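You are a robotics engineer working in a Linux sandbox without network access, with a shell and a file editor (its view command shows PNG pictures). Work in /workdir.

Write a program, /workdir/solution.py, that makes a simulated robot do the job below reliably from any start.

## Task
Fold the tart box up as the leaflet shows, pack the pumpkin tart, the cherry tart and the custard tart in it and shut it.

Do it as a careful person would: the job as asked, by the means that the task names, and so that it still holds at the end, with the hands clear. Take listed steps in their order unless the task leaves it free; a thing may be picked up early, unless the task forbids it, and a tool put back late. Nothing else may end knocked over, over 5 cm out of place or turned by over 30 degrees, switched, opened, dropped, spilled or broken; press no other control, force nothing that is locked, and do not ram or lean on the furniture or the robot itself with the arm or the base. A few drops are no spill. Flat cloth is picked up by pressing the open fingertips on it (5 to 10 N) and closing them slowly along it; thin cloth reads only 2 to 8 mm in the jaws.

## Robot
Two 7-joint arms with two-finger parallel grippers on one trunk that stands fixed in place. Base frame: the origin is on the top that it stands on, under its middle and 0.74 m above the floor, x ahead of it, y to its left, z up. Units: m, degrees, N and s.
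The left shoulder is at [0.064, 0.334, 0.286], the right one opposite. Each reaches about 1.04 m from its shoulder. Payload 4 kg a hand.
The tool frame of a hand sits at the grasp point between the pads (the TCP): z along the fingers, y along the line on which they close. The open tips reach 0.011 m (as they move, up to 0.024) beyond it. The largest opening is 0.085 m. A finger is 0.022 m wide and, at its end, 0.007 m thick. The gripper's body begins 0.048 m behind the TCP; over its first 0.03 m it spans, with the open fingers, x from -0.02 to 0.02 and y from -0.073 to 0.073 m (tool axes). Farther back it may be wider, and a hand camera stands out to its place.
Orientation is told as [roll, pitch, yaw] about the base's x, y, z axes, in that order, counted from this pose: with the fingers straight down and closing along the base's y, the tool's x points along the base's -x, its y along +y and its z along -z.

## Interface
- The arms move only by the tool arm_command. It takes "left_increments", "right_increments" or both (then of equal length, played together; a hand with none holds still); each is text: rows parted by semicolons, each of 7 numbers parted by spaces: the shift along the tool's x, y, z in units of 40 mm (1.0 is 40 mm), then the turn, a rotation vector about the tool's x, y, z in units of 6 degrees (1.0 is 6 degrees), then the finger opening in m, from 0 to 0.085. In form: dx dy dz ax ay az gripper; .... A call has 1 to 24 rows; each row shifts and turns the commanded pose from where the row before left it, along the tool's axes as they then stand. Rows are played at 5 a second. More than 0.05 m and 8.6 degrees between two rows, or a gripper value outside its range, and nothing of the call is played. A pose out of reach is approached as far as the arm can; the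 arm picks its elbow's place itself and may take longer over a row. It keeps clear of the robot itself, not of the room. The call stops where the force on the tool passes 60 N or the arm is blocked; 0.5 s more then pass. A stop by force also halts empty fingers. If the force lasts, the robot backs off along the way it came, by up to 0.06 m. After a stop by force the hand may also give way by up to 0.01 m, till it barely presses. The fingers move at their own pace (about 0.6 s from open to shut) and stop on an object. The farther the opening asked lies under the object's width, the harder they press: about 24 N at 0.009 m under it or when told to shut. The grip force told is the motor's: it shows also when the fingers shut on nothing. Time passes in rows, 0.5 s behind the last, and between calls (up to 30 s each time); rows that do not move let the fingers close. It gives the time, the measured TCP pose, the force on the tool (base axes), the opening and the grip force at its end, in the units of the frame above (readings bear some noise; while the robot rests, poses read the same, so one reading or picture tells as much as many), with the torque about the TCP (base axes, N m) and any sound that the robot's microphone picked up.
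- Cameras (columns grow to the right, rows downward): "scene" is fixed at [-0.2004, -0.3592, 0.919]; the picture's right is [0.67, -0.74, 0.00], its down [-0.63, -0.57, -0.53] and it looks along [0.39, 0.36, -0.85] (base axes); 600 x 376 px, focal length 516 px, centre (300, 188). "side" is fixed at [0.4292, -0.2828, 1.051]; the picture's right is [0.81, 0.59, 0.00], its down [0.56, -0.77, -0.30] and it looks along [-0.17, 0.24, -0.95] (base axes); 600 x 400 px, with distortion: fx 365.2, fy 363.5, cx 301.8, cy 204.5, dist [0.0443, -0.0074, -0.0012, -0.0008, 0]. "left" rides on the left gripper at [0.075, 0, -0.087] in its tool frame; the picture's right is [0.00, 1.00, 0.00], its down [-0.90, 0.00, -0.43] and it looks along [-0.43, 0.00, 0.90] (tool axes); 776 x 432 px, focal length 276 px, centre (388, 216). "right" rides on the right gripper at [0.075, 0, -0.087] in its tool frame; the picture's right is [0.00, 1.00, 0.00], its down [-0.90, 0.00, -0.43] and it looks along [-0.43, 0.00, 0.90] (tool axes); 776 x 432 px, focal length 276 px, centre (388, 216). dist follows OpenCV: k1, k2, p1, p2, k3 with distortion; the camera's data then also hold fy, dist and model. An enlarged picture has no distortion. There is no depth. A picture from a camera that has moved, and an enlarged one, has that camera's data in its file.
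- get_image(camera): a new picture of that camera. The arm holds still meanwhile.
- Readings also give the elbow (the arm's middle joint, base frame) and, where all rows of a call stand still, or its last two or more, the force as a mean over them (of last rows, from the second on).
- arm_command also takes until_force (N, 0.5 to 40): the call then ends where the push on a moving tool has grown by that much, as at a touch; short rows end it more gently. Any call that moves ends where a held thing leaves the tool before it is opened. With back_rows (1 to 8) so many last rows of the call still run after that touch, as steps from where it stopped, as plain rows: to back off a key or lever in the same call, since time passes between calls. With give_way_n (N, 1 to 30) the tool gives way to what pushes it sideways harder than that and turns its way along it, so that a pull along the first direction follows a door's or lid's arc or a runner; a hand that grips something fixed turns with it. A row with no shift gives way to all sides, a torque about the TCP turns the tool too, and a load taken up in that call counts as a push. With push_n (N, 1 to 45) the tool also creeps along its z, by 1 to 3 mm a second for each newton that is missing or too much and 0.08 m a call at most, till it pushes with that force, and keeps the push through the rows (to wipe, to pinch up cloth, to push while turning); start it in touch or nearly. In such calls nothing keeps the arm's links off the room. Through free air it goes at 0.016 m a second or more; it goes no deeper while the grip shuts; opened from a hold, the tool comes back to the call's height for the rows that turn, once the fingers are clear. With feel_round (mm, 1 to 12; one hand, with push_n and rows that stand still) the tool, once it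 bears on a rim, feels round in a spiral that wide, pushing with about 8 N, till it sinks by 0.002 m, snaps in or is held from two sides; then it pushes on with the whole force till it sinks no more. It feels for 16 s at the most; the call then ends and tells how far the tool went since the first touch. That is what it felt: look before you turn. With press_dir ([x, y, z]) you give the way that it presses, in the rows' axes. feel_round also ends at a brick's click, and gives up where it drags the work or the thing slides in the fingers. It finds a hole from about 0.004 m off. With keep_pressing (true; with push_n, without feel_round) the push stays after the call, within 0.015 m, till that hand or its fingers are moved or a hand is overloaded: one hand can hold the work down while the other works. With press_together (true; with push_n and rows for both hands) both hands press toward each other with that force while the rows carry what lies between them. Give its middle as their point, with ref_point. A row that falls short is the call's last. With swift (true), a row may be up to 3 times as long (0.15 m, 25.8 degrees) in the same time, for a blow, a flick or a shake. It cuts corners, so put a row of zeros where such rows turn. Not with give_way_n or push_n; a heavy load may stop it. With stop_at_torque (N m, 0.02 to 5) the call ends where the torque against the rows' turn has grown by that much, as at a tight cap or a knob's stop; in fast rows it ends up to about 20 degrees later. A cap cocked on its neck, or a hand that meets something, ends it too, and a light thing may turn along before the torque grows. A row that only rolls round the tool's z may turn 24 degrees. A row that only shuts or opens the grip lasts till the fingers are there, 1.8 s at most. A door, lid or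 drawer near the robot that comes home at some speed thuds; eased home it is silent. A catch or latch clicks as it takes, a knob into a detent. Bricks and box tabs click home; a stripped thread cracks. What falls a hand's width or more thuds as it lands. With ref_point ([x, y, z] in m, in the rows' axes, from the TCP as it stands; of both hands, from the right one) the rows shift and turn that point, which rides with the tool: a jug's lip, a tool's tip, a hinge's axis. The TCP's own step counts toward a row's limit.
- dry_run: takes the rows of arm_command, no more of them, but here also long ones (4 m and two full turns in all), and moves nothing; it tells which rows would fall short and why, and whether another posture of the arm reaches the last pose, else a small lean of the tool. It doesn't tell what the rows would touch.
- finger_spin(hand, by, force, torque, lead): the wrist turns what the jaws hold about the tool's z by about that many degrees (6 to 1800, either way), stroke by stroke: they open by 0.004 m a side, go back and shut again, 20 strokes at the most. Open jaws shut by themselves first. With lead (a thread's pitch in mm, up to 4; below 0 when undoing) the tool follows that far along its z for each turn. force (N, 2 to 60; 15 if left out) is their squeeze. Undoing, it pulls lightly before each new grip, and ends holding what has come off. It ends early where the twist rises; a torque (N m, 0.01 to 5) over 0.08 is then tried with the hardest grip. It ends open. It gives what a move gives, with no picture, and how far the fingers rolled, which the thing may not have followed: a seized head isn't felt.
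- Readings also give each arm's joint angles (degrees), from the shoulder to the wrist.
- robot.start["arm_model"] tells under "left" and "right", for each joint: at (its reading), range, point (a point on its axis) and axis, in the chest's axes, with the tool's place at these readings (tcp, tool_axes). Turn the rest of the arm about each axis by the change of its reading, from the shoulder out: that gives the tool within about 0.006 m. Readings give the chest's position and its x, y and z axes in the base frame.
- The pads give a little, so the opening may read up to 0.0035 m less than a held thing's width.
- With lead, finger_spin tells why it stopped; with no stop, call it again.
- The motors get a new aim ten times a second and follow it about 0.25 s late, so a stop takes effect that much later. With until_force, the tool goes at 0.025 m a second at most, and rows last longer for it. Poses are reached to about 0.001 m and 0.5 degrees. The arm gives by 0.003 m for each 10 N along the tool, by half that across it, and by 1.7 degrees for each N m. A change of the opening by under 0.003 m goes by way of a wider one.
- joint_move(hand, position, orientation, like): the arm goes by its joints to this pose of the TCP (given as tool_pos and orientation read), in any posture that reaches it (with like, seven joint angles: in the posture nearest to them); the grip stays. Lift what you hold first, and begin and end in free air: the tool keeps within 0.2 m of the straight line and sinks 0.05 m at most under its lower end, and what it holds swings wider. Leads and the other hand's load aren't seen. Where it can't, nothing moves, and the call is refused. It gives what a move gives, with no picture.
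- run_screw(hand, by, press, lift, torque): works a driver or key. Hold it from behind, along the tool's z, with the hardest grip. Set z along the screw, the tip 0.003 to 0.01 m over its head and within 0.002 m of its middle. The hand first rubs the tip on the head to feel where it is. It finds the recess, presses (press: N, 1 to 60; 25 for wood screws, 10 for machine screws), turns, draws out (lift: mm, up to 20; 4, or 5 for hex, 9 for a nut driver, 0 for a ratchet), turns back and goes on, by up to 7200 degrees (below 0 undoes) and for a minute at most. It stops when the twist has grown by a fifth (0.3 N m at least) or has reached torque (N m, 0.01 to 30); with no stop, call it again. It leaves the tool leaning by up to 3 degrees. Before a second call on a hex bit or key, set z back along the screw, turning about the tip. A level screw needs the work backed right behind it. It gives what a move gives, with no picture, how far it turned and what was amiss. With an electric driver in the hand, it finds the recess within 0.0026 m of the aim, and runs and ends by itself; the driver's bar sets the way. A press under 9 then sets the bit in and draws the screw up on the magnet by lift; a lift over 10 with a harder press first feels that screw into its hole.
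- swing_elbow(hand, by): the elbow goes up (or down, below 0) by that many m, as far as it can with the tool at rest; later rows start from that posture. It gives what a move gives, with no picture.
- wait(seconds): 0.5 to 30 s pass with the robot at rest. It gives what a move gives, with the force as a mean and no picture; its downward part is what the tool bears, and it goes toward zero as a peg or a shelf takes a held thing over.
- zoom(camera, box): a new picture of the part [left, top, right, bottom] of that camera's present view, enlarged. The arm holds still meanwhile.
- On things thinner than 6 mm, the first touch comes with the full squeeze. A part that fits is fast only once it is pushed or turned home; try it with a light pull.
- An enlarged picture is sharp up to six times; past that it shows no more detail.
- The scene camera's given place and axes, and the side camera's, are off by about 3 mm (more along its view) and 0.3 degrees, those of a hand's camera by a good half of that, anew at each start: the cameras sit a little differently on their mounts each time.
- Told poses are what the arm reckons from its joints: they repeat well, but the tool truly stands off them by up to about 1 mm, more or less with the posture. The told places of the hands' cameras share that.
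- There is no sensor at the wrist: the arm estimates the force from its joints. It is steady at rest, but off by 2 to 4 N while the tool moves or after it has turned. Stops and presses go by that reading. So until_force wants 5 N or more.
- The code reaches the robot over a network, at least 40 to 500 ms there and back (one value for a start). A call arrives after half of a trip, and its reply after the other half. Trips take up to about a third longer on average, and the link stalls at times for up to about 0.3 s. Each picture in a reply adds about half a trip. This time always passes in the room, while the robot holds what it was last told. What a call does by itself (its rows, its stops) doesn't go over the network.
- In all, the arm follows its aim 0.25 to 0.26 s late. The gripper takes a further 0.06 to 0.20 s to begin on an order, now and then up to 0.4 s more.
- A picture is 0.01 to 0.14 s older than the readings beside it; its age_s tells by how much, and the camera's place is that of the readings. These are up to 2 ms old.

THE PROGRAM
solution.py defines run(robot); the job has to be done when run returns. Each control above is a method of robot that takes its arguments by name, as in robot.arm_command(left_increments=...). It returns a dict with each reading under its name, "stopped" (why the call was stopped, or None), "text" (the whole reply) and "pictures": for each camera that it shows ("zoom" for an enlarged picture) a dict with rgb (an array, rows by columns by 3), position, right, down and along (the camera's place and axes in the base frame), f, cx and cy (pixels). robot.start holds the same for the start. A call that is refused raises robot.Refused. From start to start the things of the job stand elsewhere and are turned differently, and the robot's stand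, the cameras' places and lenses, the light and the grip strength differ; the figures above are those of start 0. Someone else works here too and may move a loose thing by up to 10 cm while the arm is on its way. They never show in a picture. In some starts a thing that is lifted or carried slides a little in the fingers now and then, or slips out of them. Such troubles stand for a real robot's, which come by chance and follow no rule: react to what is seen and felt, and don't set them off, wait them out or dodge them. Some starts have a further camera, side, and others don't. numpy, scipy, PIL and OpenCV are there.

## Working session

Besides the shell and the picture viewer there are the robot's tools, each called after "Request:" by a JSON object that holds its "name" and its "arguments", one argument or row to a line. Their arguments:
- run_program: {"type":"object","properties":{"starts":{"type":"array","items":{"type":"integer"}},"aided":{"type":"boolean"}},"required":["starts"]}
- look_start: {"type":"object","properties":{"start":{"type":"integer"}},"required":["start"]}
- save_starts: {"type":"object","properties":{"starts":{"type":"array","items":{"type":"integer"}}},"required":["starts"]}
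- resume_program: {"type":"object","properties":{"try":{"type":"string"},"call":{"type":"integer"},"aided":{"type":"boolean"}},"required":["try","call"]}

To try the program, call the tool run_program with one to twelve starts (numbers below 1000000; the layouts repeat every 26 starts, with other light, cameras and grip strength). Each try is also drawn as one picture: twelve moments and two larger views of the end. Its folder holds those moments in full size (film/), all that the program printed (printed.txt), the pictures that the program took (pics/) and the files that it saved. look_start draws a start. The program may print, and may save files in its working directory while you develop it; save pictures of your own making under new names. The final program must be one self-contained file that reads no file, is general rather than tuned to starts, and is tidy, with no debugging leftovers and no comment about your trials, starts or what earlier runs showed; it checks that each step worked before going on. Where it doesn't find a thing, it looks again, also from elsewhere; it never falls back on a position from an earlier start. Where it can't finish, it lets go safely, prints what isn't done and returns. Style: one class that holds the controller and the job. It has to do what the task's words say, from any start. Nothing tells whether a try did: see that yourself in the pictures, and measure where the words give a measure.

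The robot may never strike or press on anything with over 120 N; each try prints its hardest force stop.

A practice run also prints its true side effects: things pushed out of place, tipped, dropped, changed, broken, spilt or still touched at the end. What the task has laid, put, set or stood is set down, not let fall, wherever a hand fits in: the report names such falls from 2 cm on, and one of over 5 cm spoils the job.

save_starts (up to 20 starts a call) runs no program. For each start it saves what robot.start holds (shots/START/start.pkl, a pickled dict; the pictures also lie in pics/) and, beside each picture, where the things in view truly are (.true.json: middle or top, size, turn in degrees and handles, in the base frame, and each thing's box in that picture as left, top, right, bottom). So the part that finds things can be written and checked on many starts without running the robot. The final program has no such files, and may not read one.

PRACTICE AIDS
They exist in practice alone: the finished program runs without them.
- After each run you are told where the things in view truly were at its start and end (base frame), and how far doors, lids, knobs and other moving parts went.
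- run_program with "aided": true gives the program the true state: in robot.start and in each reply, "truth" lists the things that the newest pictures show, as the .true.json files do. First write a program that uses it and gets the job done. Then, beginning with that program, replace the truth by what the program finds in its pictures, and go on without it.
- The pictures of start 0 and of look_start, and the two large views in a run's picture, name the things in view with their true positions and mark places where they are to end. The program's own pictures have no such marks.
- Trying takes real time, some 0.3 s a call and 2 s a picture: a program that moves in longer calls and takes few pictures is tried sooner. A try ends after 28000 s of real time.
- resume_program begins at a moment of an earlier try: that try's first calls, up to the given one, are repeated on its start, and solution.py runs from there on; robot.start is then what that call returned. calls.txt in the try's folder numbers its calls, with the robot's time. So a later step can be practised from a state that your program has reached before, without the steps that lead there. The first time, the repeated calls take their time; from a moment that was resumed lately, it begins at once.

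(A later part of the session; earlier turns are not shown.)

Request:
{"name": "run_program", "arguments": {
  "starts": [119,113,120,122,125,127,106,108,109,121,112],
  "aided": true
}}

```text
start 119: the program ran to its end; ended at 835 s after 489 calls; force stops 0; side effects: none; picture: runs/068_start119/film.png
truly, at the start (base frame, m): tart box middle [0.103, -0.159, 0.002], turned -91.0 degrees; pumpkin tart middle [0.185, 0.085, 0.019], turned 0.0 degrees; tart box inside top [0.104, -0.159, 0.003], turned -91.0 degrees; cherry tart middle [0.185, 0.171, 0.019], turned 0.0 degrees; custard tart middle [0.185, 0.257, 0.019], turned 0.0 degrees; tart box left lid wing middle [0.297, -0.069, 0.002], turned to 0.0 degrees (shut 90.0, open 0.0); tart box leaflet middle [0.55, -0.169, 0.133], turned -98.0 degrees; tart box lid flap middle [0.379, -0.166, 0.002], turned to 0.0 degrees (shut 90.0, open 0.0); tart box lid middle [0.292, -0.164, 0.002], turned to 0.0 degrees (shut 90.0, open 0.0); tart box left back ear middle [0.202, -0.057, 0.002], turned to 0.0 degrees (shut 90.0, open 0.0); tart box back wall middle [0.2, -0.162, 0.002], turned to -0.0 degrees (shut 90.0, open 0.0); tart box right lid wing middle [0.292, -0.259, 0.002], turned to 0.0 degrees (shut 90.0, open 0.0); tart board middle [0.185, 0.171, 0.005], turned 0.0 degrees; tart box left side middle [0.105, -0.055, 0.002], turned to 0.0 degrees (shut 90.0, open 0.0); tart box right back ear middle [0.197, -0.266, 0.002], turned to 0.0 degrees (shut 90.0, open 0.0)
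truly, at the end (base frame, m): tart box middle [0.277, -0.078, 0.002], turned 72.0 degrees; pumpkin tart middle [0.268, -0.034, 0.012], turned -88.0 degrees; tart box inside top [0.275, -0.078, 0.003], turned 72.0 degrees; custard tart middle [0.301, -0.087, 0.012], turned -98.0 degrees; tart box wall top middle [0.347, -0.101, 0.043], turned to 83.6 degrees (shut 90.0, open 0.0); tart box lid middle [0.272, -0.077, 0.04], turned to 91.1 degrees (shut 90.0, open 0.0); tart box lid flap middle [0.337, -0.098, 0.023], turned to 102.5 degrees (shut 90.0, open 0.0); tart box inner wall middle [0.343, -0.1, 0.023], turned to 95.4 degrees (shut 90.0, open 0.0); tart box front wall middle [0.35, -0.102, 0.022], turned to 89.3 degrees (shut 90.0, open 0.0); tart box left front ear middle [0.329, -0.157, 0.022], turned to 89.5 degrees (shut 90.0, open 0.0); tart box right front ear middle [0.365, -0.045, 0.022], turned to 89.5 degrees (shut 90.0, open 0.0); tart box right lid wing middle [0.299, -0.001, 0.025], turned to 87.2 degrees (shut 90.0, open 0.0); tart box left lid wing middle [0.25, -0.154, 0.025], turned to 87.2 degrees (shut 90.0, open 0.0); tart box right side middle [0.303, 0.002, 0.022], turned to 89.2 degrees (shut 90.0, open 0.0); tart box left side middle [0.251, -0.159, 0.022], turned to 89.2 degrees (shut 90.0, open 0.0); tart box back wall middle [0.204, -0.055, 0.022], turned to 90.6 degrees (shut 90.0, open 0.0)
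truly, parts that move: tart box left lid wing turns from 90 (shut) to 0 (open) degrees: 0 at the start, 0 to 98.9 on the way, 87.2 at the end; tart box lid flap turns from 90 (shut) to 0 (open) degrees: 0 at the start, 0 to 172 on the way, 102.5 at the end; tart box lid turns from 90 (shut) to 0 (open) degrees: 0 at the start, -0.7 to 91.1 on the way, 91.1 at the end; tart box left back ear turns from 90 (shut) to 0 (open) degrees: 0 at the start, -7.7 to 157.4 on the way, 89.6 at the end; tart box back wall turns from 90 (shut) to 0 (open) degrees: -0 at the start, -0.4 to 90.6 on the way, 90.6 at the end; tart box right lid wing turns from 90 (shut) to 0 (open) degrees: 0 at the start, 0 to 96 on the way, 87.2 at the end; tart box left side turns from 90 (shut) to 0 (open) degrees: 0 at the start, 0 to 138 on the way, 89.2 at the end; tart box right back ear turns from 90 (shut) to 0 (open) degrees: 0 at the start, -2.5 to 160.2 on the way, 91.2 at the end
the back wall: the holding finger did not land on the card
the pumpkin tart: the fingers did not come down beside the tart

start 113: the program ran to its end; ended at 825 s after 426 calls; force stops 0; side effects: none; picture: runs/068_start113/film.png
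truly, at the start (base frame, m): tart box middle [0.201, 0.089, 0.002], turned 67.0 degrees; pumpkin tart middle [0.236, -0.339, 0.019], turned 6.0 degrees; tart box inside top [0.2, 0.089, 0.003], turned 67.0 degrees; cherry tart middle [0.227, -0.254, 0.019], turned 6.0 degrees; custard tart middle [0.218, -0.168, 0.019], turned 6.0 degrees; tart board middle [0.227, -0.254, 0.005], turned 6.0 degrees; tart box inner wall middle [0.334, 0.031, 0.002], turned to 0.0 degrees (shut 90.0, open 0.0); tart box wall top middle [0.313, 0.041, 0.002], turned to 0.0 degrees (shut 90.0, open 0.0); tart box right front ear middle [0.334, 0.145, 0.002], turned to -0.0 degrees (shut 90.0, open 0.0); tart box front wall middle [0.291, 0.05, 0.002], turned to -0.0 degrees (shut 90.0, open 0.0); tart box left front ear middle [0.251, -0.046, 0.002], turned to -0.0 degrees (shut 90.0, open 0.0)
truly, at the end (base frame, m): tart box middle [0.319, -0.005, 0.002], turned -104.0 degrees; pumpkin tart middle [0.327, -0.053, 0.012], turned 122.0 degrees; tart box inside top [0.321, -0.006, 0.003], turned -104.0 degrees; cherry tart middle [0.35, 0.028, 0.012], turned 2.0 degrees; custard tart middle [0.293, 0.001, 0.012], turned 13.0 degrees; tart board middle [0.227, -0.254, 0.005], turned 6.0 degrees; tart box right lid wing middle [0.302, -0.084, 0.024], turned to 87.2 degrees (shut 90.0, open 0.0); tart box right side middle [0.299, -0.087, 0.022], turned to 89.3 degrees (shut 90.0, open 0.0); tart box right back ear middle [0.375, -0.082, 0.022], turned to 91.9 degrees (shut 90.0, open 0.0); tart box lid middle [0.324, -0.006, 0.04], turned to 91.4 degrees (shut 90.0, open 0.0); tart box right front ear middle [0.234, -0.045, 0.022], turned to 89.5 degrees (shut 90.0, open 0.0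); tart box wall top middle [0.248, 0.012, 0.043], turned to 85.2 degrees (shut 90.0, open 0.0); tart box back wall middle [0.394, -0.024, 0.022], turned to 90.7 degrees (shut 90.0, open 0.0); tart box left back ear middle [0.404, 0.037, 0.022], turned to 92.9 degrees (shut 90.0, open 0.0); tart box left lid wing middle [0.341, 0.072, 0.024], turned to 87.3 degrees (shut 90.0, open 0.0); tart box left side middle [0.34, 0.076, 0.022], turned to 89.5 degrees (shut 90.0, open 0.0)
truly, parts that move: tart box inner wall turns from 90 (shut) to 0 (open) degrees: 0 at the start, 0 to 108.7 on the way, 93.8 at the end; tart box wall top turns from 90 (shut) to 0 (open) degrees: 0 at the start, 0 to 97.6 on the way, 85.2 at the end; tart box right front ear turns from 90 (shut) to 0 (open) degrees: -0 at the start, -6.9 to 151.2 on the way, 89.5 at the end; tart box front wall turns from 90 (shut) to 0 (open) degrees: -0 at the start, -0.2 to 90.8 on the way, 89.3 at the end; tart box left front ear turns from 90 (shut) to 0 (open) degrees: -0 at the start, -7.8 to 151.7 on the way, 89.5 at the end; tart box right side turns from 90 (shut) to 0 (open) degrees: 0 at the start, 0 to 137.6 on the way, 89.3 at the end; tart box right back ear turns from 90 (shut) to 0 (open) degrees: 0 at the start, -6.9 to 162.6 on the way, 91.9 at the end; tart box back wall turns from 90 (shut) to 0 (open) degrees: -0 at the start, -0.3 to 90.7 on the way, 90.7 at the end

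start 120: the program ran to its end; ended at 715 s after 393 calls; force stops 0; side effects: none; picture: runs/068_start120/film.png
truly, at the start (base frame, m): tart box middle [0.255, 0.086, 0.002], turned 95.0 degrees; pumpkin tart middle [0.197, -0.267, 0.019], turned -48.0 degrees; tart box inside top [0.253, 0.086, 0.003], turned 95.0 degrees; cherry tart middle [0.261, -0.209, 0.019], turned -48.0 degrees; custard tart middle [0.325, -0.152, 0.019], turned -48.0 degrees; tart box left front ear middle [0.362, -0.01, 0.002], turned to -0.0 degrees (shut 90.0, open 0.0); tart box wall top middle [0.375, 0.096, 0.002], turned to 0.0 degrees (shut 90.0, open 0.0); tart box front wall middle [0.352, 0.094, 0.002], turned to -0.0 degrees (shut 90.0, open 0.0); tart box inner wall middle [0.399, 0.097, 0.002], turned to 0.0 degrees (shut 90.0, open 0.0); tart box left side middle [0.263, -0.018, 0.002], turned to 0.0 degrees (shut 90.0, open 0.0); tart board middle [0.261, -0.209, 0.005], turned -48.0 degrees; tart box right front ear middle [0.345, 0.198, 0.002], turned to -0.0 degrees (shut 90.0, open 0.0); tart box left back ear middle [0.167, -0.026, 0.002], turned to 0.0 degrees (shut 90.0, open 0.0); tart box right side middle [0.246, 0.19, 0.002], turned to 0.0 degrees (shut 90.0, open 0.0); tart box back wall middle [0.158, 0.078, 0.002], turned to -0.0 degrees (shut 90.0, open 0.0); tart box right back ear middle [0.15, 0.182, 0.002], turned to 0.0 degrees (shut 90.0, open 0.0)
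truly, at the end (base frame, m): tart box middle [0.356, 0.048, 0.002], turned 76.0 degrees; pumpkin tart middle [0.346, 0.091, 0.012], turned -32.0 degrees; tart box inside top [0.354, 0.048, 0.003], turned 76.0 degrees; cherry tart middle [0.325, 0.012, 0.012], turned -52.0 degrees; custard tart middle [0.381, 0.04, 0.012], turned -43.0 degrees; tart board middle [0.261, -0.209, 0.005], turned -48.0 degrees; tart box wall top middle [0.427, 0.029, 0.043], turned to 82.5 degrees (shut 90.0, open 0.0); tart box lid middle [0.351, 0.049, 0.04], turned to 91.3 degrees (shut 90.0, open 0.0); tart box left side middle [0.335, -0.034, 0.022], turned to 89.2 degrees (shut 90.0, open 0.0); tart box left lid wing middle [0.334, -0.03, 0.025], turned to 87.2 degrees (shut 90.0, open 0.0); tart box inner wall middle [0.423, 0.03, 0.023], turned to 96.4 degrees (shut 90.0, open 0.0); tart box lid flap middle [0.417, 0.032, 0.022], turned to 101.1 degrees (shut 90.0, open 0.0); tart box front wall middle [0.43, 0.029, 0.022], turned to 89.3 degrees (shut 90.0, open 0.0); tart box left front ear middle [0.412, -0.027, 0.022], turned to 89.5 degrees (shut 90.0, open 0.0); tart box right front ear middle [0.441, 0.086, 0.022], turned to 89.5 degrees (shut 90.0, open 0.0); tart box right lid wing middle [0.373, 0.126, 0.025], turned to 87.2 degrees (shut 90.0, open 0.0)
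truly, parts that move: tart box left front ear turns from 90 (shut) to 0 (open) degrees: -0 at the start, -6.4 to 150.2 on the way, 89.5 at the end; tart box wall top turns from 90 (shut) to 0 (open) degrees: 0 at the start, 0 to 97.1 on the way, 82.5 at the end; tart box front wall turns from 90 (shut) to 0 (open) degrees: -0 at the start, -0.1 to 90.9 on the way, 89.3 at the end; tart box inner wall turns from 90 (shut) to 0 (open) degrees: 0 at the start, 0 to 108.3 on the way, 96.4 at the end; tart box left side turns from 90 (shut) to 0 (open) degrees: 0 at the start, 0 to 137.4 on the way, 89.2 at the end; tart box right front ear turns from 90 (shut) to 0 (open) degrees: -0 at the start, -7.3 to 155.1 on the way, 89.5 at the end; tart box left back ear turns from 90 (shut) to 0 (open) degrees: 0 at the start, -6.4 to 162.7 on the way, 92.7 at the end; tart box right side turns from 90 (shut) to 0 (open) degrees: 0 at the start, -0.1 to 137.8 on the way, 89.2 at the end

start 122: the program ran to its end; ended at 783 s after 430 calls; force stops 0; side effects: none; picture: runs/068_start122/film.png
truly, at the start (base frame, m): tart box middle [0.235, 0.137, 0.002], turned 65.0 degrees; pumpkin tart middle [0.304, -0.104, 0.019], turned 147.0 degrees; tart box inside top [0.233, 0.137, 0.003], turned 65.0 degrees; cherry tart middle [0.257, -0.176, 0.019], turned 147.0 degrees; custard tart middle [0.21, -0.248, 0.019], turned 147.0 degrees; tart box right front ear middle [0.369, 0.189, 0.002], turned to -0.0 degrees (shut 90.0, open 0.0); tart board middle [0.257, -0.176, 0.005], turned 147.0 degrees; tart box inner wall middle [0.366, 0.075, 0.002], turned to 0.0 degrees (shut 90.0, open 0.0); tart box wall top middle [0.345, 0.085, 0.002], turned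 to -0.0 degrees (shut 90.0, open 0.0); tart box right side middle [0.279, 0.231, 0.002], turned to 0.0 degrees (shut 90.0, open 0.0); tart box front wall middle [0.323, 0.095, 0.002], turned to -0.0 degrees (shut 90.0, open 0.0); tart box left front ear middle [0.28, 0.0, 0.002], turned to -0.0 degrees (shut 90.0, open 0.0); tart box right back ear middle [0.192, 0.272, 0.002], turned to 0.0 degrees (shut 90.0, open 0.0)
truly, at the end (base frame, m): tart box middle [0.319, 0.124, 0.002], turned -144.0 degrees; pumpkin tart middle [0.298, 0.083, 0.012], turned 103.0 degrees; tart box inside top [0.32, 0.123, 0.003], turned -144.0 degrees; cherry tart middle [0.365, 0.132, 0.012], turned 103.0 degrees; custard tart middle [0.303, 0.145, 0.012], turned 92.0 degrees; tart board middle [0.257, -0.176, 0.005], turned 147.0 degrees; tart box lid middle [0.321, 0.121, 0.041], turned to 91.0 degrees (shut 90.0, open 0.0); tart box wall top middle [0.276, 0.184, 0.043], turned to 83.0 degrees (shut 90.0, open 0.0); tart box left lid wing middle [0.385, 0.17, 0.025], turned to 87.2 degrees (shut 90.0, open 0.0); tart box left side middle [0.387, 0.174, 0.022], turned to 89.1 degrees (shut 90.0, open 0.0); tart box left back ear middle [0.411, 0.101, 0.022], turned to 90.3 degrees (shut 90.0, open 0.0); tart box back wall middle [0.363, 0.062, 0.022], turned to 90.6 degrees (shut 90.0, open 0.0); tart box lid flap middle [0.282, 0.176, 0.023], turned to 102.2 degrees (shut 90.0, open 0.0); tart box inner wall middle [0.278, 0.181, 0.023], turned to 96.0 degrees (shut 90.0, open 0.0); tart box left front ear middle [0.323, 0.218, 0.022], turned to 89.5 degrees (shut 90.0, open 0.0); tart box front wall middle [0.274, 0.187, 0.022], turned to 89.3 degrees (shut 90.0, open 0.0)
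truly, parts that move: tart box right front ear turns from 90 (shut) to 0 (open) degrees: -0 at the start, -8.1 to 156.4 on the way, 89.5 at the end; tart box inner wall turns from 90 (shut) to 0 (open) degrees: 0 at the start, 0 to 109.2 on the way, 96 at the end; tart box wall top turns from 90 (shut) to 0 (open) degrees: -0 at the start, -0 to 96.9 on the way, 83 at the end; tart box right side turns from 90 (shut) to 0 (open) degrees: 0 at the start, 0 to 138.2 on the way, 89.1 at the end; tart box front wall turns from 90 (shut) to 0 (open) degrees: -0 at the start, -0.2 to 90.9 on the way, 89.3 at the end; tart box left front ear turns from 90 (shut) to 0 (open) degrees: -0 at the start, -4 to 153.8 on the way, 89.5 at the end; tart box right back ear turns from 90 (shut) to 0 (open) degrees: 0 at the start, -8.1 to 159.5 on the way, 90.3 at the end; tart box left side turns from 90 (shut) to 0 (open) degrees: 0 at the start, 0 to 136.3 on the way, 89.1 at the end

start 125: the program ran to its end; ended at 741 s after 410 calls; force stops 0; side effects: none; picture: runs/068_start125/film.png
truly, at the start (base frame, m): tart box middle [0.285, 0.164, 0.002], turned 54.0 degrees; pumpkin tart middle [0.32, -0.161, 0.019], turned -165.0 degrees; tart box inside top [0.284, 0.165, 0.003], turned 54.0 degrees; cherry tart middle [0.343, -0.244, 0.019], turned -165.0 degrees; custard tart middle [0.366, -0.327, 0.019], turned -165.0 degrees; tart box right front ear middle [0.426, 0.191, 0.002], turned to -0.0 degrees (shut 90.0, open 0.0); tart box inner wall middle [0.403, 0.079, 0.002], turned to 0.0 degrees (shut 90.0, open 0.0); tart box wall top middle [0.384, 0.093, 0.002], turned to -0.0 degrees (shut 90.0, open 0.0); tart box front wall middle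 [0.364, 0.107, 0.002], turned to -0.0 degrees (shut 90.0, open 0.0); tart box right side middle [0.346, 0.249, 0.002], turned to 0.0 degrees (shut 90.0, open 0.0); tart board middle [0.343, -0.244, 0.005], turned -165.0 degrees; tart box right back ear middle [0.267, 0.305, 0.002], turned to 0.0 degrees (shut 90.0, open 0.0); tart box left front ear middle [0.305, 0.021, 0.002], turned to -0.0 degrees (shut 90.0, open 0.0); tart box back wall middle [0.206, 0.22, 0.002], turned to -0.0 degrees (shut 90.0, open 0.0); tart box left side middle [0.224, 0.079, 0.002], turned to 0.0 degrees (shut 90.0, open 0.0); tart box right lid wing middle [0.184, 0.353, 0.002], turned to 0.0 degrees (shut 90.0, open 0.0)
truly, at the end (base frame, m): tart box middle [0.352, 0.046, 0.002], turned 78.0 degrees; pumpkin tart middle [0.34, 0.09, 0.012], turned -167.0 degrees; tart box inside top [0.351, 0.046, 0.003], turned 78.0 degrees; cherry tart middle [0.323, 0.009, 0.012], turned -168.0 degrees; custard tart middle [0.379, 0.04, 0.012], turned -178.0 degrees; tart board middle [0.343, -0.244, 0.005], turned -165.0 degrees; tart box wall top middle [0.424, 0.03, 0.043], turned to 82.9 degrees (shut 90.0, open 0.0); tart box lid middle [0.348, 0.047, 0.041], turned to 90.9 degrees (shut 90.0, open 0.0); tart box left side middle [0.334, -0.037, 0.022], turned to 89.2 degrees (shut 90.0, open 0.0); tart box left lid wing middle [0.333, -0.032, 0.025], turned to 87.2 degrees (shut 90.0, open 0.0); tart box lid flap middle [0.414, 0.032, 0.023], turned to 99.8 degrees (shut 90.0, open 0.0); tart box inner wall middle [0.42, 0.031, 0.023], turned to 96.1 degrees (shut 90.0, open 0.0); tart box front wall middle [0.427, 0.029, 0.022], turned to 89.3 degrees (shut 90.0, open 0.0); tart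 box left front ear middle [0.411, -0.027, 0.022], turned to 89.5 degrees (shut 90.0, open 0.0); tart box right front ear middle [0.436, 0.087, 0.022], turned to 89.5 degrees (shut 90.0, open 0.0); tart box right lid wing middle [0.367, 0.125, 0.025], turned to 87.2 degrees (shut 90.0, open 0.0)
truly, parts that move: tart box right front ear turns from 90 (shut) to 0 (open) degrees: -0 at the start, -6.7 to 153.2 on the way, 89.5 at the end; tart box inner wall turns from 90 (shut) to 0 (open) degrees: 0 at the start, 0 to 109 on the way, 96.1 at the end; tart box wall top turns from 90 (shut) to 0 (open) degrees: -0 at the start, -0 to 98.3 on the way, 82.9 at the end; tart box front wall turns from 90 (shut) to 0 (open) degrees: -0 at the start, -0.1 to 90.9 on the way, 89.3 at the end; tart box right side turns from 90 (shut) to 0 (open) degrees: 0 at the start, 0 to 137.5 on the way, 89.1 at the end; tart box right back ear turns from 90 (shut) to 0 (open) degrees: 0 at the start, -6.6 to 161.8 on the way, 92.3 at the end; tart box left front ear turns from 90 (shut) to 0 (open) degrees: -0 at the start, -1.9 to 155 on the way, 89.5 at the end; tart box back wall turns from 90 (shut) to 0 (open) degrees: -0 at the start, -0.3 to 79.7 on the way, 43.5 at the end

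start 127: the program ran to its end; ended at 718 s after 419 calls; force stops 0; side effects: none; picture: runs/068_start127/film.png
truly, at the start (base frame, m): tart box middle [0.204, 0.154, 0.002], turned 20.0 degrees; pumpkin tart middle [0.09, -0.201, 0.019], turned -83.0 degrees; tart box inside top [0.203, 0.155, 0.003], turned 20.0 degrees; cherry tart middle [0.175, -0.191, 0.019], turned -83.0 degrees; custard tart middle [0.261, -0.182, 0.019], turned -83.0 degrees; tart box right front ear middle [0.336, 0.097, 0.002], turned to -0.0 degrees (shut 90.0, open 0.0); tart board middle [0.175, -0.191, 0.005], turned -83.0 degrees; tart box right side middle [0.302, 0.19, 0.002], turned to 0.0 degrees (shut 90.0, open 0.0); tart box inner wall middle [0.253, 0.018, 0.002], turned to 0.0 degrees (shut 90.0, open 0.0); tart box wall top middle [0.245, 0.04, 0.002], turned to -0.0 degrees (shut 90.0, open 0.0); tart box front wall middle [0.237, 0.062, 0.002], turned to -0.0 degrees (shut 90.0, open 0.0)
truly, at the end (base frame, m): tart box middle [0.324, 0.007, 0.002], turned -100.0 degrees; pumpkin tart middle [0.338, -0.04, 0.012], turned 157.0 degrees; tart box inside top [0.326, 0.006, 0.003], turned -100.0 degrees; cherry tart middle [0.353, 0.043, 0.012], turned -84.0 degrees; custard tart middle [0.297, 0.01, 0.012], turned -73.0 degrees; tart box right lid wing middle [0.313, -0.073, 0.025], turned to 87.2 degrees (shut 90.0, open 0.0); tart box right side middle [0.31, -0.077, 0.022], turned to 89.2 degrees (shut 90.0, open 0.0); tart box right back ear middle [0.385, -0.066, 0.022], turned to 91.1 degrees (shut 90.0, open 0.0); tart box lid middle [0.329, 0.006, 0.04], turned to 91.2 degrees (shut 90.0, open 0.0); tart board middle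 [0.175, -0.192, 0.005], turned -83.0 degrees; tart box wall top middle [0.252, 0.019, 0.043], turned to 82.3 degrees (shut 90.0, open 0.0); tart box right front ear middle [0.242, -0.039, 0.022], turned to 89.5 degrees (shut 90.0, open 0.0); tart box back wall middle [0.399, -0.007, 0.022], turned to 90.6 degrees (shut 90.0, open 0.0); tart box left back ear middle [0.406, 0.054, 0.022], turned to 91.2 degrees (shut 90.0, open 0.0); tart box left side middle [0.339, 0.09, 0.022], turned to 89.2 degrees (shut 90.0, open 0.0); tart box lid flap middle [0.262, 0.017, 0.022], turned to 101.1 degrees (shut 90.0, open 0.0)
truly, parts that move: tart box right front ear turns from 90 (shut) to 0 (open) degrees: -0 at the start, -6.1 to 156.2 on the way, 89.5 at the end; tart box right side turns from 90 (shut) to 0 (open) degrees: 0 at the start, 0 to 137.3 on the way, 89.2 at the end; tart box inner wall turns from 90 (shut) to 0 (open) degrees: 0 at the start, 0 to 109.1 on the way, 96.6 at the end; tart box wall top turns from 90 (shut) to 0 (open) degrees: -0 at the start, -0 to 98.5 on the way, 82.3 at the end; tart box front wall turns from 90 (shut) to 0 (open) degrees: -0 at the start, -0.1 to 90.9 on the way, 89.3 at the end; tart box right back ear turns from 90 (shut) to 0 (open) degrees: 0 at the start, -6.1 to 160.6 on the way, 91.1 at the end; tart box back wall turns from 90 (shut) to 0 (open) degrees: -0 at the start, -0.3 to 90.6 on the way, 90.6 at the end; tart box right lid wing turns from 90 (shut) to 0 (open) degrees: 0 at the start, 0 to 96.2 on the way, 87.2 at the end

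start 106: the program did not end by itself; ended at 18 s after 13 calls; force stops 0; side effects: none; picture: runs/068_start106/film.png
truly, at the start (base frame, m): tart box middle [0.243, 0.115, 0.002], turned 48.0 degrees; pumpkin tart middle [0.316, -0.194, 0.019], turned 80.0 degrees; tart box inside top [0.242, 0.116, 0.003], turned 48.0 degrees; cherry tart middle [0.231, -0.179, 0.019], turned 80.0 degrees; custard tart middle [0.147, -0.165, 0.019], turned 80.0 degrees; tart box right front ear middle [0.386, 0.127, 0.002], turned to -0.0 degrees (shut 90.0, open 0.0); tart box inner wall middle [0.351, 0.018, 0.002], turned to 0.0 degrees (shut 90.0, open 0.0); tart box wall top middle [0.333, 0.034, 0.002], turned to -0.0 degrees (shut 90.0, open 0.0); tart board middle [0.231, -0.179, 0.005], turned 80.0 degrees; tart box front wall middle [0.315, 0.05, 0.002], turned to -0.0 degrees (shut 90.0, open 0.0); tart box right side middle [0.313, 0.193, 0.002], turned to 0.0 degrees (shut 90.0, open 0.0); tart box left front ear middle [0.247, -0.029, 0.002], turned to -0.0 degrees (shut 90.0, open 0.0)
truly, at the end (base frame, m): tart box middle [0.243, 0.115, 0.002], turned 48.0 degrees; pumpkin tart middle [0.316, -0.194, 0.019], turned 80.0 degrees; tart box inside top [0.242, 0.116, 0.003], turned 48.0 degrees; cherry tart middle [0.231, -0.179, 0.019], turned 80.0 degrees; custard tart middle [0.147, -0.165, 0.019], turned 80.0 degrees; tart box right side middle [0.313, 0.193, 0.002], turned to 0.0 degrees (shut 90.0, open 0.0); tart box right front ear middle [0.386, 0.127, 0.002], turned to -0.0 degrees (shut 90.0, open 0.0); tart board middle [0.231, -0.179, 0.005], turned 80.0 degrees; tart box front wall middle [0.315, 0.05, 0.002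], turned to -0.0 degrees (shut 90.0, open 0.0); tart box wall top middle [0.333, 0.034, 0.002], turned to -0.0 degrees (shut 90.0, open 0.0); tart box right back ear middle [0.24, 0.257, 0.002], turned to 0.0 degrees (shut 90.0, open 0.0); tart box inner wall middle [0.351, 0.018, 0.002], turned to 0.0 degrees (shut 90.0, open 0.0); tart box back wall middle [0.17, 0.18, 0.002], turned to -0.0 degrees (shut 90.0, open 0.0); tart box left front ear middle [0.247, -0.029, 0.002], turned to -0.0 degrees (shut 90.0, open 0.0); tart box left side middle [0.173, 0.037, 0.002], turned to 0.0 degrees (shut 90.0, open 0.0); tart box right lid wing middle [0.163, 0.314, 0.002], turned to 0.0 degrees (shut 90.0, open 0.0)
truly, parts that move: tart box right front ear turns from 90 (shut) to 0 (open) degrees: -0 at the start, -0 to -0 on the way, -0 at the end; tart box inner wall turns from 90 (shut) to 0 (open) degrees: 0 at the start, 0 to 0 on the way, 0 at the end; tart box wall top turns from 90 (shut) to 0 (open) degrees: -0 at the start, -0 to -0 on the way, -0 at the end; tart box front wall turns from 90 (shut) to 0 (open) degrees: -0 at the start, -0 to -0 on the way, -0 at the end; tart box right side turns from 90 (shut) to 0 (open) degrees: 0 at the start, 0 to 0 on the way, 0 at the end; tart box left front ear turns from 90 (shut) to 0 (open) degrees: -0 at the start, -0 to -0 on the way, -0 at the end; tart box right back ear turns from 90 (shut) to 0 (open) degrees: 0 at the start, 0 to 0 on the way, 0 at the end; tart box back wall turns from 90 (shut) to 0 (open) degrees: -0 at the start, -0 to -0 on the way, -0 at the end

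start 108: the program ran to its end; ended at 884 s after 464 calls; force stops 0; side effects: none; picture: runs/068_start108/film.png
truly, at the start (base frame, m): tart box middle [0.184, -0.11, 0.002], turned 132.0 degrees; pumpkin tart middle [0.283, -0.552, 0.019], turned 92.0 degrees; tart box inside top [0.182, -0.111, 0.003], turned 132.0 degrees; cherry tart middle [0.197, -0.555, 0.019], turned 92.0 degrees; custard tart middle [0.111, -0.559, 0.019], turned 92.0 degrees; tart board middle [0.197, -0.555, 0.005], turned 92.0 degrees; tart box left front ear middle [0.327, -0.121, 0.002], turned to -0.0 degrees (shut 90.0, open 0.0); tart box inner wall middle [0.291, -0.013, 0.002], turned to 0.0 degrees (shut 90.0, open 0.0); tart box wall top middle [0.273, -0.028, 0.002], turned to -0.0 degrees (shut 90.0, open 0.0); tart box front wall middle [0.256, -0.044, 0.002], turned to -0.0 degrees (shut 90.0, open 0.0); tart box left lid wing middle [0.105, -0.309, 0.002], turned to 0.0 degrees (shut 90.0, open 0.0); tart box left side middle [0.254, -0.187, 0.002], turned to 0.0 degrees (shut 90.0, open 0.0)
truly, at the end (base frame, m): tart box middle [0.263, -0.05, 0.002], turned -26.0 degrees; pumpkin tart middle [0.309, -0.049, 0.012], turned 48.0 degrees; tart box inside top [0.264, -0.048, 0.003], turned -26.0 degrees; cherry tart middle [0.233, -0.013, 0.012], turned 87.0 degrees; custard tart middle [0.253, -0.074, 0.012], turned 157.0 degrees; tart box wall top middle [0.231, -0.116, 0.043], turned to 83.7 degrees (shut 90.0, open 0.0); tart box lid middle [0.265, -0.046, 0.04], turned to 91.1 degrees (shut 90.0, open 0.0); tart box lid flap middle [0.236, -0.106, 0.022], turned to 102.5 degrees (shut 90.0, open 0.0); tart box inner wall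 middle [0.233, -0.113, 0.023], turned to 95.2 degrees (shut 90.0, open 0.0); tart box front wall middle [0.23, -0.119, 0.022], turned to 89.3 degrees (shut 90.0, open 0.0); tart box left front ear middle [0.179, -0.091, 0.022], turned to 89.5 degrees (shut 90.0, open 0.0); tart box right front ear middle [0.284, -0.141, 0.022], turned to 89.5 degrees (shut 90.0, open 0.0); tart box left lid wing middle [0.192, -0.013, 0.025], turned to 87.2 degrees (shut 90.0, open 0.0); tart box right lid wing middle [0.337, -0.083, 0.025], turned to 87.2 degrees (shut 90.0, open 0.0); tart box left side middle [0.187, -0.013, 0.022], turned to 89.2 degrees (shut 90.0, open 0.0); tart box right side middle [0.339, -0.086, 0.022], turned to 89.2 degrees (shut 90.0, open 0.0)
truly, parts that move: tart box left front ear turns from 90 (shut) to 0 (open) degrees: -0 at the start, -8.4 to 151.5 on the way, 89.5 at the end; tart box inner wall turns from 90 (shut) to 0 (open) degrees: 0 at the start, 0 to 108.9 on the way, 95.2 at the end; tart box wall top turns from 90 (shut) to 0 (open) degrees: -0 at the start, -0 to 97.6 on the way, 83.7 at the end; tart box front wall turns from 90 (shut) to 0 (open) degrees: -0 at the start, -0.2 to 90.8 on the way, 89.3 at the end; tart box left lid wing turns from 90 (shut) to 0 (open) degrees: 0 at the start, 0 to 93.5 on the way, 87.2 at the end; tart box left side turns from 90 (shut) to 0 (open) degrees: 0 at the start, 0 to 138.3 on the way, 89.2 at the end; tart box right front ear turns from 90 (shut) to 0 (open) degrees: -0 at the start, -2.8 to 152.4 on the way, 89.5 at the end; tart box left back ear turns from 90 (shut) to 0 (open) degrees: 0 at the start, -8.4 to 161.3 on the way, 91.8 at the end

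start 109: the program ran to its end; ended at 811 s after 384 calls; force stops 0; side effects: none; picture: runs/068_start109/film.png
truly, at the start (base frame, m): tart box middle [0.319, 0.124, 0.002], turned 72.0 degrees; pumpkin tart middle [0.381, -0.138, 0.019], turned 75.0 degrees; tart box inside top [0.317, 0.125, 0.003], turned 72.0 degrees; cherry tart middle [0.298, -0.116, 0.019], turned 75.0 degrees; custard tart middle [0.215, -0.093, 0.019], turned 75.0 degrees; tart box right front ear middle [0.446, 0.192, 0.002], turned to -0.0 degrees (shut 90.0, open 0.0); tart box right side middle [0.352, 0.224, 0.002], turned to 0.0 degrees (shut 90.0, open 0.0); tart box front wall middle [0.411, 0.094, 0.002], turned to -0.0 degrees (shut 90.0, open 0.0); tart box wall top middle [0.434, 0.086, 0.002], turned to -0.0 degrees (shut 90.0, open 0.0); tart box inner wall middle [0.456, 0.079, 0.002], turned to -0.0 degrees (shut 90.0, open 0.0); tart board middle [0.298, -0.116, 0.005], turned 75.0 degrees; tart box right back ear middle [0.26, 0.254, 0.002], turned to 0.0 degrees (shut 90.0, open 0.0); tart box left front ear middle [0.38, -0.006, 0.002], turned to -0.0 degrees (shut 90.0, open 0.0); tart box back wall middle [0.227, 0.155, 0.002], turned to -0.0 degrees (shut 90.0, open 0.0); tart box left side middle [0.286, 0.025, 0.002], turned to 0.0 degrees (shut 90.0, open 0.0); tart box right lid wing middle [0.167, 0.275, 0.002], turned to 0.0 degrees (shut 90.0, open 0.0)
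truly, at the end (base frame, m): tart box middle [0.382, 0.082, 0.002], turned 81.0 degrees; pumpkin tart middle [0.368, 0.127, 0.012], turned 76.0 degrees; tart box inside top [0.38, 0.083, 0.003], turned 81.0 degrees; cherry tart middle [0.355, 0.044, 0.012], turned 76.0 degrees; custard tart middle [0.408, 0.08, 0.012], turned 67.0 degrees; tart board middle [0.298, -0.116, 0.005], turned 75.0 degrees; tart box wall top middle [0.455, 0.072, 0.043], turned to 81.8 degrees (shut 90.0, open 0.0); tart box lid middle [0.377, 0.083, 0.041], turned to 90.9 degrees (shut 90.0, open 0.0); tart box inner wall middle [0.451, 0.072, 0.023], turned to 97.1 degrees (shut 90.0, open 0.0); tart box lid flap middle [0.445, 0.073, 0.023], turned to 99.2 degrees (shut 90.0, open 0.0); tart box front wall middle [0.458, 0.071, 0.022], turned to 89.3 degrees (shut 90.0, open 0.0); tart box right front ear middle [0.463, 0.13, 0.022], turned to 89.5 degrees (shut 90.0, open 0.0); tart box left front ear middle [0.446, 0.014, 0.022], turned to 89.5 degrees (shut 90.0, open 0.0); tart box right lid wing middle [0.392, 0.162, 0.025], turned to 87.2 degrees (shut 90.0, open 0.0); tart box right side middle [0.394, 0.166, 0.022], turned to 89.2 degrees (shut 90.0, open 0.0); tart box left lid wing middle [0.368, 0.003, 0.025], turned to 87.2 degrees (shut 90.0, open 0.0)
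truly, parts that move: tart box right front ear turns from 90 (shut) to 0 (open) degrees: -0 at the start, -6.1 to 152.6 on the way, 89.5 at the end; tart box right side turns from 90 (shut) to 0 (open) degrees: 0 at the start, 0 to 137.2 on the way, 89.2 at the end; tart box front wall turns from 90 (shut) to 0 (open) degrees: -0 at the start, -0.1 to 90.8 on the way, 89.3 at the end; tart box wall top turns from 90 (shut) to 0 (open) degrees: -0 at the start, -0 to 97.9 on the way, 81.8 at the end; tart box inner wall turns from 90 (shut) to 0 (open) degrees: -0 at the start, -0 to 108.7 on the way, 97.1 at the end; tart box right back ear turns from 90 (shut) to 0 (open) degrees: 0 at the start, -6 to 162.8 on the way, 93.2 at the end; tart box left front ear turns from 90 (shut) to 0 (open) degrees: -0 at the start, -2.9 to 149.2 on the way, 89.5 at the end; tart box back wall turns from 90 (shut) to 0 (open) degrees: -0 at the start, -0.9 to 83.9 on the way, 46.1 at the end

start 121: the program did not end by itself; ended at 30 s after 17 calls; force stops 0; side effects: none; picture: runs/068_start121/film.png
truly, at the start (base frame, m): tart box middle [0.173, 0.166, 0.002], turned 95.0 degrees; pumpkin tart middle [0.355, 0.462, 0.019], turned -164.0 degrees; tart box inside top [0.172, 0.166, 0.003], turned 95.0 degrees; cherry tart middle [0.379, 0.379, 0.019], turned -164.0 degrees; custard tart middle [0.403, 0.297, 0.019], turned -164.0 degrees; tart box leaflet middle [0.435, -0.112, 0.133], turned -130.0 degrees; tart board middle [0.379, 0.379, 0.005], turned -164.0 degrees; tart box left front ear middle [0.281, 0.071, 0.002], turned to -0.0 degrees (shut 90.0, open 0.0); tart box inner wall middle [0.317, 0.179, 0.002], turned to 0.0 degrees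 (shut 90.0, open 0.0); tart box wall top middle [0.294, 0.177, 0.002], turned to -0.0 degrees (shut 90.0, open 0.0); tart box front wall middle [0.27, 0.175, 0.002], turned to -0.0 degrees (shut 90.0, open 0.0); tart box left side middle [0.182, 0.062, 0.002], turned to 0.0 degrees (shut 90.0, open 0.0); tart box right front ear middle [0.263, 0.279, 0.002], turned to -0.0 degrees (shut 90.0, open 0.0); tart box left back ear middle [0.086, 0.054, 0.002], turned to 0.0 degrees (shut 90.0, open 0.0); tart box right side middle [0.164, 0.27, 0.002], turned to 0.0 degrees (shut 90.0, open 0.0)
truly, at the end (base frame, m): tart box middle [0.173, 0.166, 0.002], turned 95.0 degrees; pumpkin tart middle [0.355, 0.462, 0.019], turned -164.0 degrees; tart box inside top [0.172, 0.166, 0.003], turned 95.0 degrees; cherry tart middle [0.379, 0.379, 0.019], turned -164.0 degrees; custard tart middle [0.403, 0.297, 0.019], turned -164.0 degrees; tart box leaflet middle [0.435, -0.112, 0.133], turned -130.0 degrees; tart board middle [0.379, 0.379, 0.005], turned -164.0 degrees; tart box right front ear middle [0.263, 0.279, 0.002], turned to -0.0 degrees (shut 90.0, open 0.0); tart box inner wall middle [0.317, 0.179, 0.002], turned to 0.0 degrees (shut 90.0, open 0.0); tart box left front ear middle [0.281, 0.071, 0.002], turned to -0.0 degrees (shut 90.0, open 0.0); tart box wall top middle [0.294, 0.177, 0.002], turned to -0.0 degrees (shut 90.0, open 0.0); tart box right side middle [0.164, 0.27, 0.002], turned to 0.0 degrees (shut 90.0, open 0.0); tart box front wall middle [0.27, 0.175, 0.002], turned to -0.0 degrees (shut 90.0, open 0.0); tart box left side middle [0.182, 0.062, 0.002], turned to 0.0 degrees (shut 90.0, open 0.0)
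truly, parts that move: tart box left front ear turns from 90 (shut) to 0 (open) degrees: -0 at the start, -0 to -0 on the way, -0 at the end; tart box inner wall turns from 90 (shut) to 0 (open) degrees: 0 at the start, 0 to 0 on the way, 0 at the end; tart box wall top turns from 90 (shut) to 0 (open) degrees: -0 at the start, -0 to -0 on the way, -0 at the end; tart box front wall turns from 90 (shut) to 0 (open) degrees: -0 at the start, -0 to -0 on the way, -0 at the end; tart box left side turns from 90 (shut) to 0 (open) degrees: 0 at the start, 0 to 0 on the way, 0 at the end; tart box right front ear turns from 90 (shut) to 0 (open) degrees: -0 at the start, -0 to -0 on the way, -0 at the end; tart box left back ear turns from 90 (shut) to 0 (open) degrees: 0 at the start, 0 to 0 on the way, 0 at the end; tart box right side turns from 90 (shut) to 0 (open) degrees: 0 at the start, 0 to 0 on the way, 0 at the end

start 112: the program ran to its end; ended at 853 s after 481 calls; force stops 0; side effects: none; picture: runs/068_start112/film.png
truly, at the start (base frame, m): tart box middle [0.186, -0.139, 0.002], turned 154.0 degrees; pumpkin tart middle [0.188, 0.093, 0.019], turned -3.0 degrees; tart box inside top [0.185, -0.14, 0.003], turned 154.0 degrees; cherry tart middle [0.193, 0.179, 0.019], turned -3.0 degrees; custard tart middle [0.197, 0.265, 0.019], turned -3.0 degrees; tart box left front ear middle [0.323, -0.095, 0.002], turned to -0.0 degrees (shut 90.0, open 0.0); tart box leaflet middle [0.552, -0.243, 0.133], turned -80.0 degrees; tart box left side middle [0.28, -0.184, 0.002], turned to 0.0 degrees (shut 90.0, open 0.0); tart box wall top middle [0.238, -0.03, 0.002], turned to -0.0 degrees (shut 90.0, open 0.0); tart box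 inner wall middle [0.248, -0.009, 0.002], turned to 0.0 degrees (shut 90.0, open 0.0); tart box front wall middle [0.228, -0.051, 0.002], turned to -0.0 degrees (shut 90.0, open 0.0); tart box left back ear middle [0.238, -0.271, 0.002], turned to 0.0 degrees (shut 90.0, open 0.0); tart board middle [0.193, 0.179, 0.005], turned -3.0 degrees; tart box right front ear middle [0.134, -0.004, 0.002], turned to -0.0 degrees (shut 90.0, open 0.0); tart box back wall middle [0.143, -0.227, 0.002], turned to -0.0 degrees (shut 90.0, open 0.0); tart box right side middle [0.091, -0.093, 0.002], turned to 0.0 degrees (shut 90.0, open 0.0)
truly, at the end (base frame, m): tart box middle [0.214, -0.097, 0.002], turned 154.0 degrees; tart box inside top [0.213, -0.098, 0.003], turned 154.0 degrees; cherry tart middle [0.242, -0.133, 0.012], turned -28.0 degrees; custard tart middle [0.222, -0.073, 0.012], turned -16.0 degrees; tart box wall top middle [0.246, -0.031, 0.043], turned to 81.7 degrees (shut 90.0, open 0.0); tart box lid middle [0.212, -0.101, 0.041], turned to 90.7 degrees (shut 90.0, open 0.0); tart box lid flap middle [0.241, -0.04, 0.023], turned to 102.4 degrees (shut 90.0, open 0.0); tart box inner wall middle [0.244, -0.034, 0.023], turned to 97.1 degrees (shut 90.0, open 0.0); tart box front wall middle [0.247, -0.028, 0.022], turned to 89.3 degrees (shut 90.0, open 0.0); tart box left front ear middle [0.298, -0.056, 0.022], turned to 89.5 degrees (shut 90.0, open 0.0); tart box right lid wing middle [0.141, -0.064, 0.025], turned to 87.2 degrees (shut 90.0, open 0.0); tart box left lid wing middle [0.285, -0.134, 0.025], turned to 87.2 degrees (shut 90.0, open 0.0); tart box right side middle [0.138, -0.06, 0.022], turned to 89.1 degrees (shut 90.0, open 0.0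); tart box left side middle [0.29, -0.133, 0.022], turned to 89.2 degrees (shut 90.0, open 0.0); tart box back wall middle [0.181, -0.166, 0.022], turned to 90.7 degrees (shut 90.0, open 0.0); tart box right back ear middle [0.128, -0.136, 0.022], turned to 92.1 degrees (shut 90.0, open 0.0)
truly, parts that move: tart box left front ear turns from 90 (shut) to 0 (open) degrees: -0 at the start, -6.5 to 152.2 on the way, 89.5 at the end; tart box left side turns from 90 (shut) to 0 (open) degrees: 0 at the start, 0 to 137.4 on the way, 89.2 at the end; tart box wall top turns from 90 (shut) to 0 (open) degrees: -0 at the start, -0 to 94.2 on the way, 81.7 at the end; tart box inner wall turns from 90 (shut) to 0 (open) degrees: 0 at the start, 0 to 108.9 on the way, 97.1 at the end; tart box front wall turns from 90 (shut) to 0 (open) degrees: -0 at the start, -0.1 to 91 on the way, 89.3 at the end; tart box left back ear turns from 90 (shut) to 0 (open) degrees: 0 at the start, -6.5 to 163.8 on the way, 93 at the end; tart box right front ear turns from 90 (shut) to 0 (open) degrees: -0 at the start, -6.2 to 153.7 on the way, 89.5 at the end; tart box back wall turns from 90 (shut) to 0 (open) degrees: -0 at the start, -0.4 to 90.7 on the way, 90.7 at the end
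```

```bash
cd /workdir; for k in 106 121; do cat runs/068_start$k/printed.txt | tail -20; cat runs/068_start$k/log.txt | cut -c1-200; ls -la runs/068_start$k; tail -3 runs/068_start$k/calls.txt; done; free -m; python tools/brief3.py 068 | cut -c1-700
```

```text
[13 t17] stock [243.1 115.1  48. ] board [ 230.5 -179.1   -9. ] {'custard': array([ 146. , -164.2]), 'pumpkin': array([ 315.6, -194.2]), 'cherry': array([ 230.5, -179.1])}
[13 t17] plan 2 cost 4.9 moves 1 9s
[13 t17] plan 2 cost 4.8 moves 1 13s
[13 t17] STEP the left side wall
total 26188
drwxr-xr-x   4 agent agent     4096 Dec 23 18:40 .
drwxr-xr-x 117 agent agent     4096 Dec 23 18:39 ..
-rw-r--r--   1 agent agent      259 Jan  1  1970 calls.txt
drwxr-xr-x   2 agent agent     4096 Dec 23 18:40 film
-rw-r--r--   1 agent agent  1207630 Jan  1  1970 film.png
-rw-r--r--   1 agent agent      278 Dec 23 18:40 log.txt
-rw-r--r--   1 agent agent 12732002 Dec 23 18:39 map.pkl
drwxr-xr-x   2 agent agent     4096 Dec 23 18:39 pics
-rw-r--r--   1 agent agent        0 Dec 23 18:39 printed.txt
-rw-r--r--   1 agent agent        5 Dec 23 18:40 recs.pkl
-rw-r--r--   1 agent agent   106056 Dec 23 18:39 solution.py
-rw-r--r--   1 agent agent 12732002 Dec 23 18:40 state.pkl
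-rw-r--r--   1 agent agent     1064 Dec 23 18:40 trace.txt
11 17.4 s arm_command
12 17.5 s get_image
13 17.7 s get_image
[17 t30] stock [172.8 167.3  95. ] board [379.2 380.8 -75. ] {'custard': array([403.5, 297.9]), 'pumpkin': array([354.4, 461.9]), 'cherry': array([379.2, 380.8])}
total 13804
drwxr-xr-x   4 agent agent     4096 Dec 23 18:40 .
drwxr-xr-x 117 agent agent     4096 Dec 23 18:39 ..
-rw-r--r--   1 agent agent      344 Jan  1  1970 calls.txt
drwxr-xr-x   2 agent agent     4096 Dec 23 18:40 film
-rw-r--r--   1 agent agent  1263695 Jan  1  1970 film.png
-rw-r--r--   1 agent agent      163 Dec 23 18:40 log.txt
-rw-r--r--   1 agent agent 12732002 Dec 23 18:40 map.pkl
drwxr-xr-x   2 agent agent     4096 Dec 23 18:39 pics
-rw-r--r--   1 agent agent        0 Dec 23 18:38 printed.txt
-rw-r--r--   1 agent agent   106056 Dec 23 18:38 solution.py
-rw-r--r--   1 agent agent     1392 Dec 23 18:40 trace.txt
15 26.7 s arm_command
16 29.5 s arm_command
17 29.7 s get_image
               total        used        free      shared  buff/cache   available
Mem:            3984         353        3315          13         547        3631
Swap:              0           0           0
== 068_start106 
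== 068_start108 |18:risiwa MV33@36 END t883 uns1 real 1779 elbow -0.4979
== 068_start109 |367:lish ERR5@380 ERR5@384 END t810 uns3 real 1643 elbow -0.3581
== 068_start112 END t852 uns0 real 1597 elbow -0.4609
== 068_start113 |274:bawa fe+=12,front=-12@278 |384:lish fe+=11,lid=-32@398 FAILED@398 |398:lish fe+=12,lid=-34@401 lid=-45@409 FAILED@409 |409:lish lid=-46@415 END t824 uns1 real 1648 elbow -0.3699
== 068_start119 |334:bawa T: holding finger did not land on card hold_down@340 |379:puta T: fingers did not come down beside tart take_tart<pack@387 END t834 uns0 real 1678 elbow -0.4189
== 068_start120 |13:risiwa MV24@25 |281:bawa front=11@304 |304:li front=11@314 |367:wi fe+=11,fe-=12@377 |377:lish fe+=11,fe-=12@382 ERR4fe-=11@393 END t714 uns1 real 1408 elbow -0.362
== 068_start121 
== 068_start122 END t783 uns2 real 1520 elbow -0.3728
== 068_start125 |13:lesiwa FAILED@54 |394:lish ERR6@407 END t740 uns2 real 1469 elbow -0.456
== 068_start127 |402:lish lid=14@419 END t718 uns2 real 1389 elbow -0.36
```

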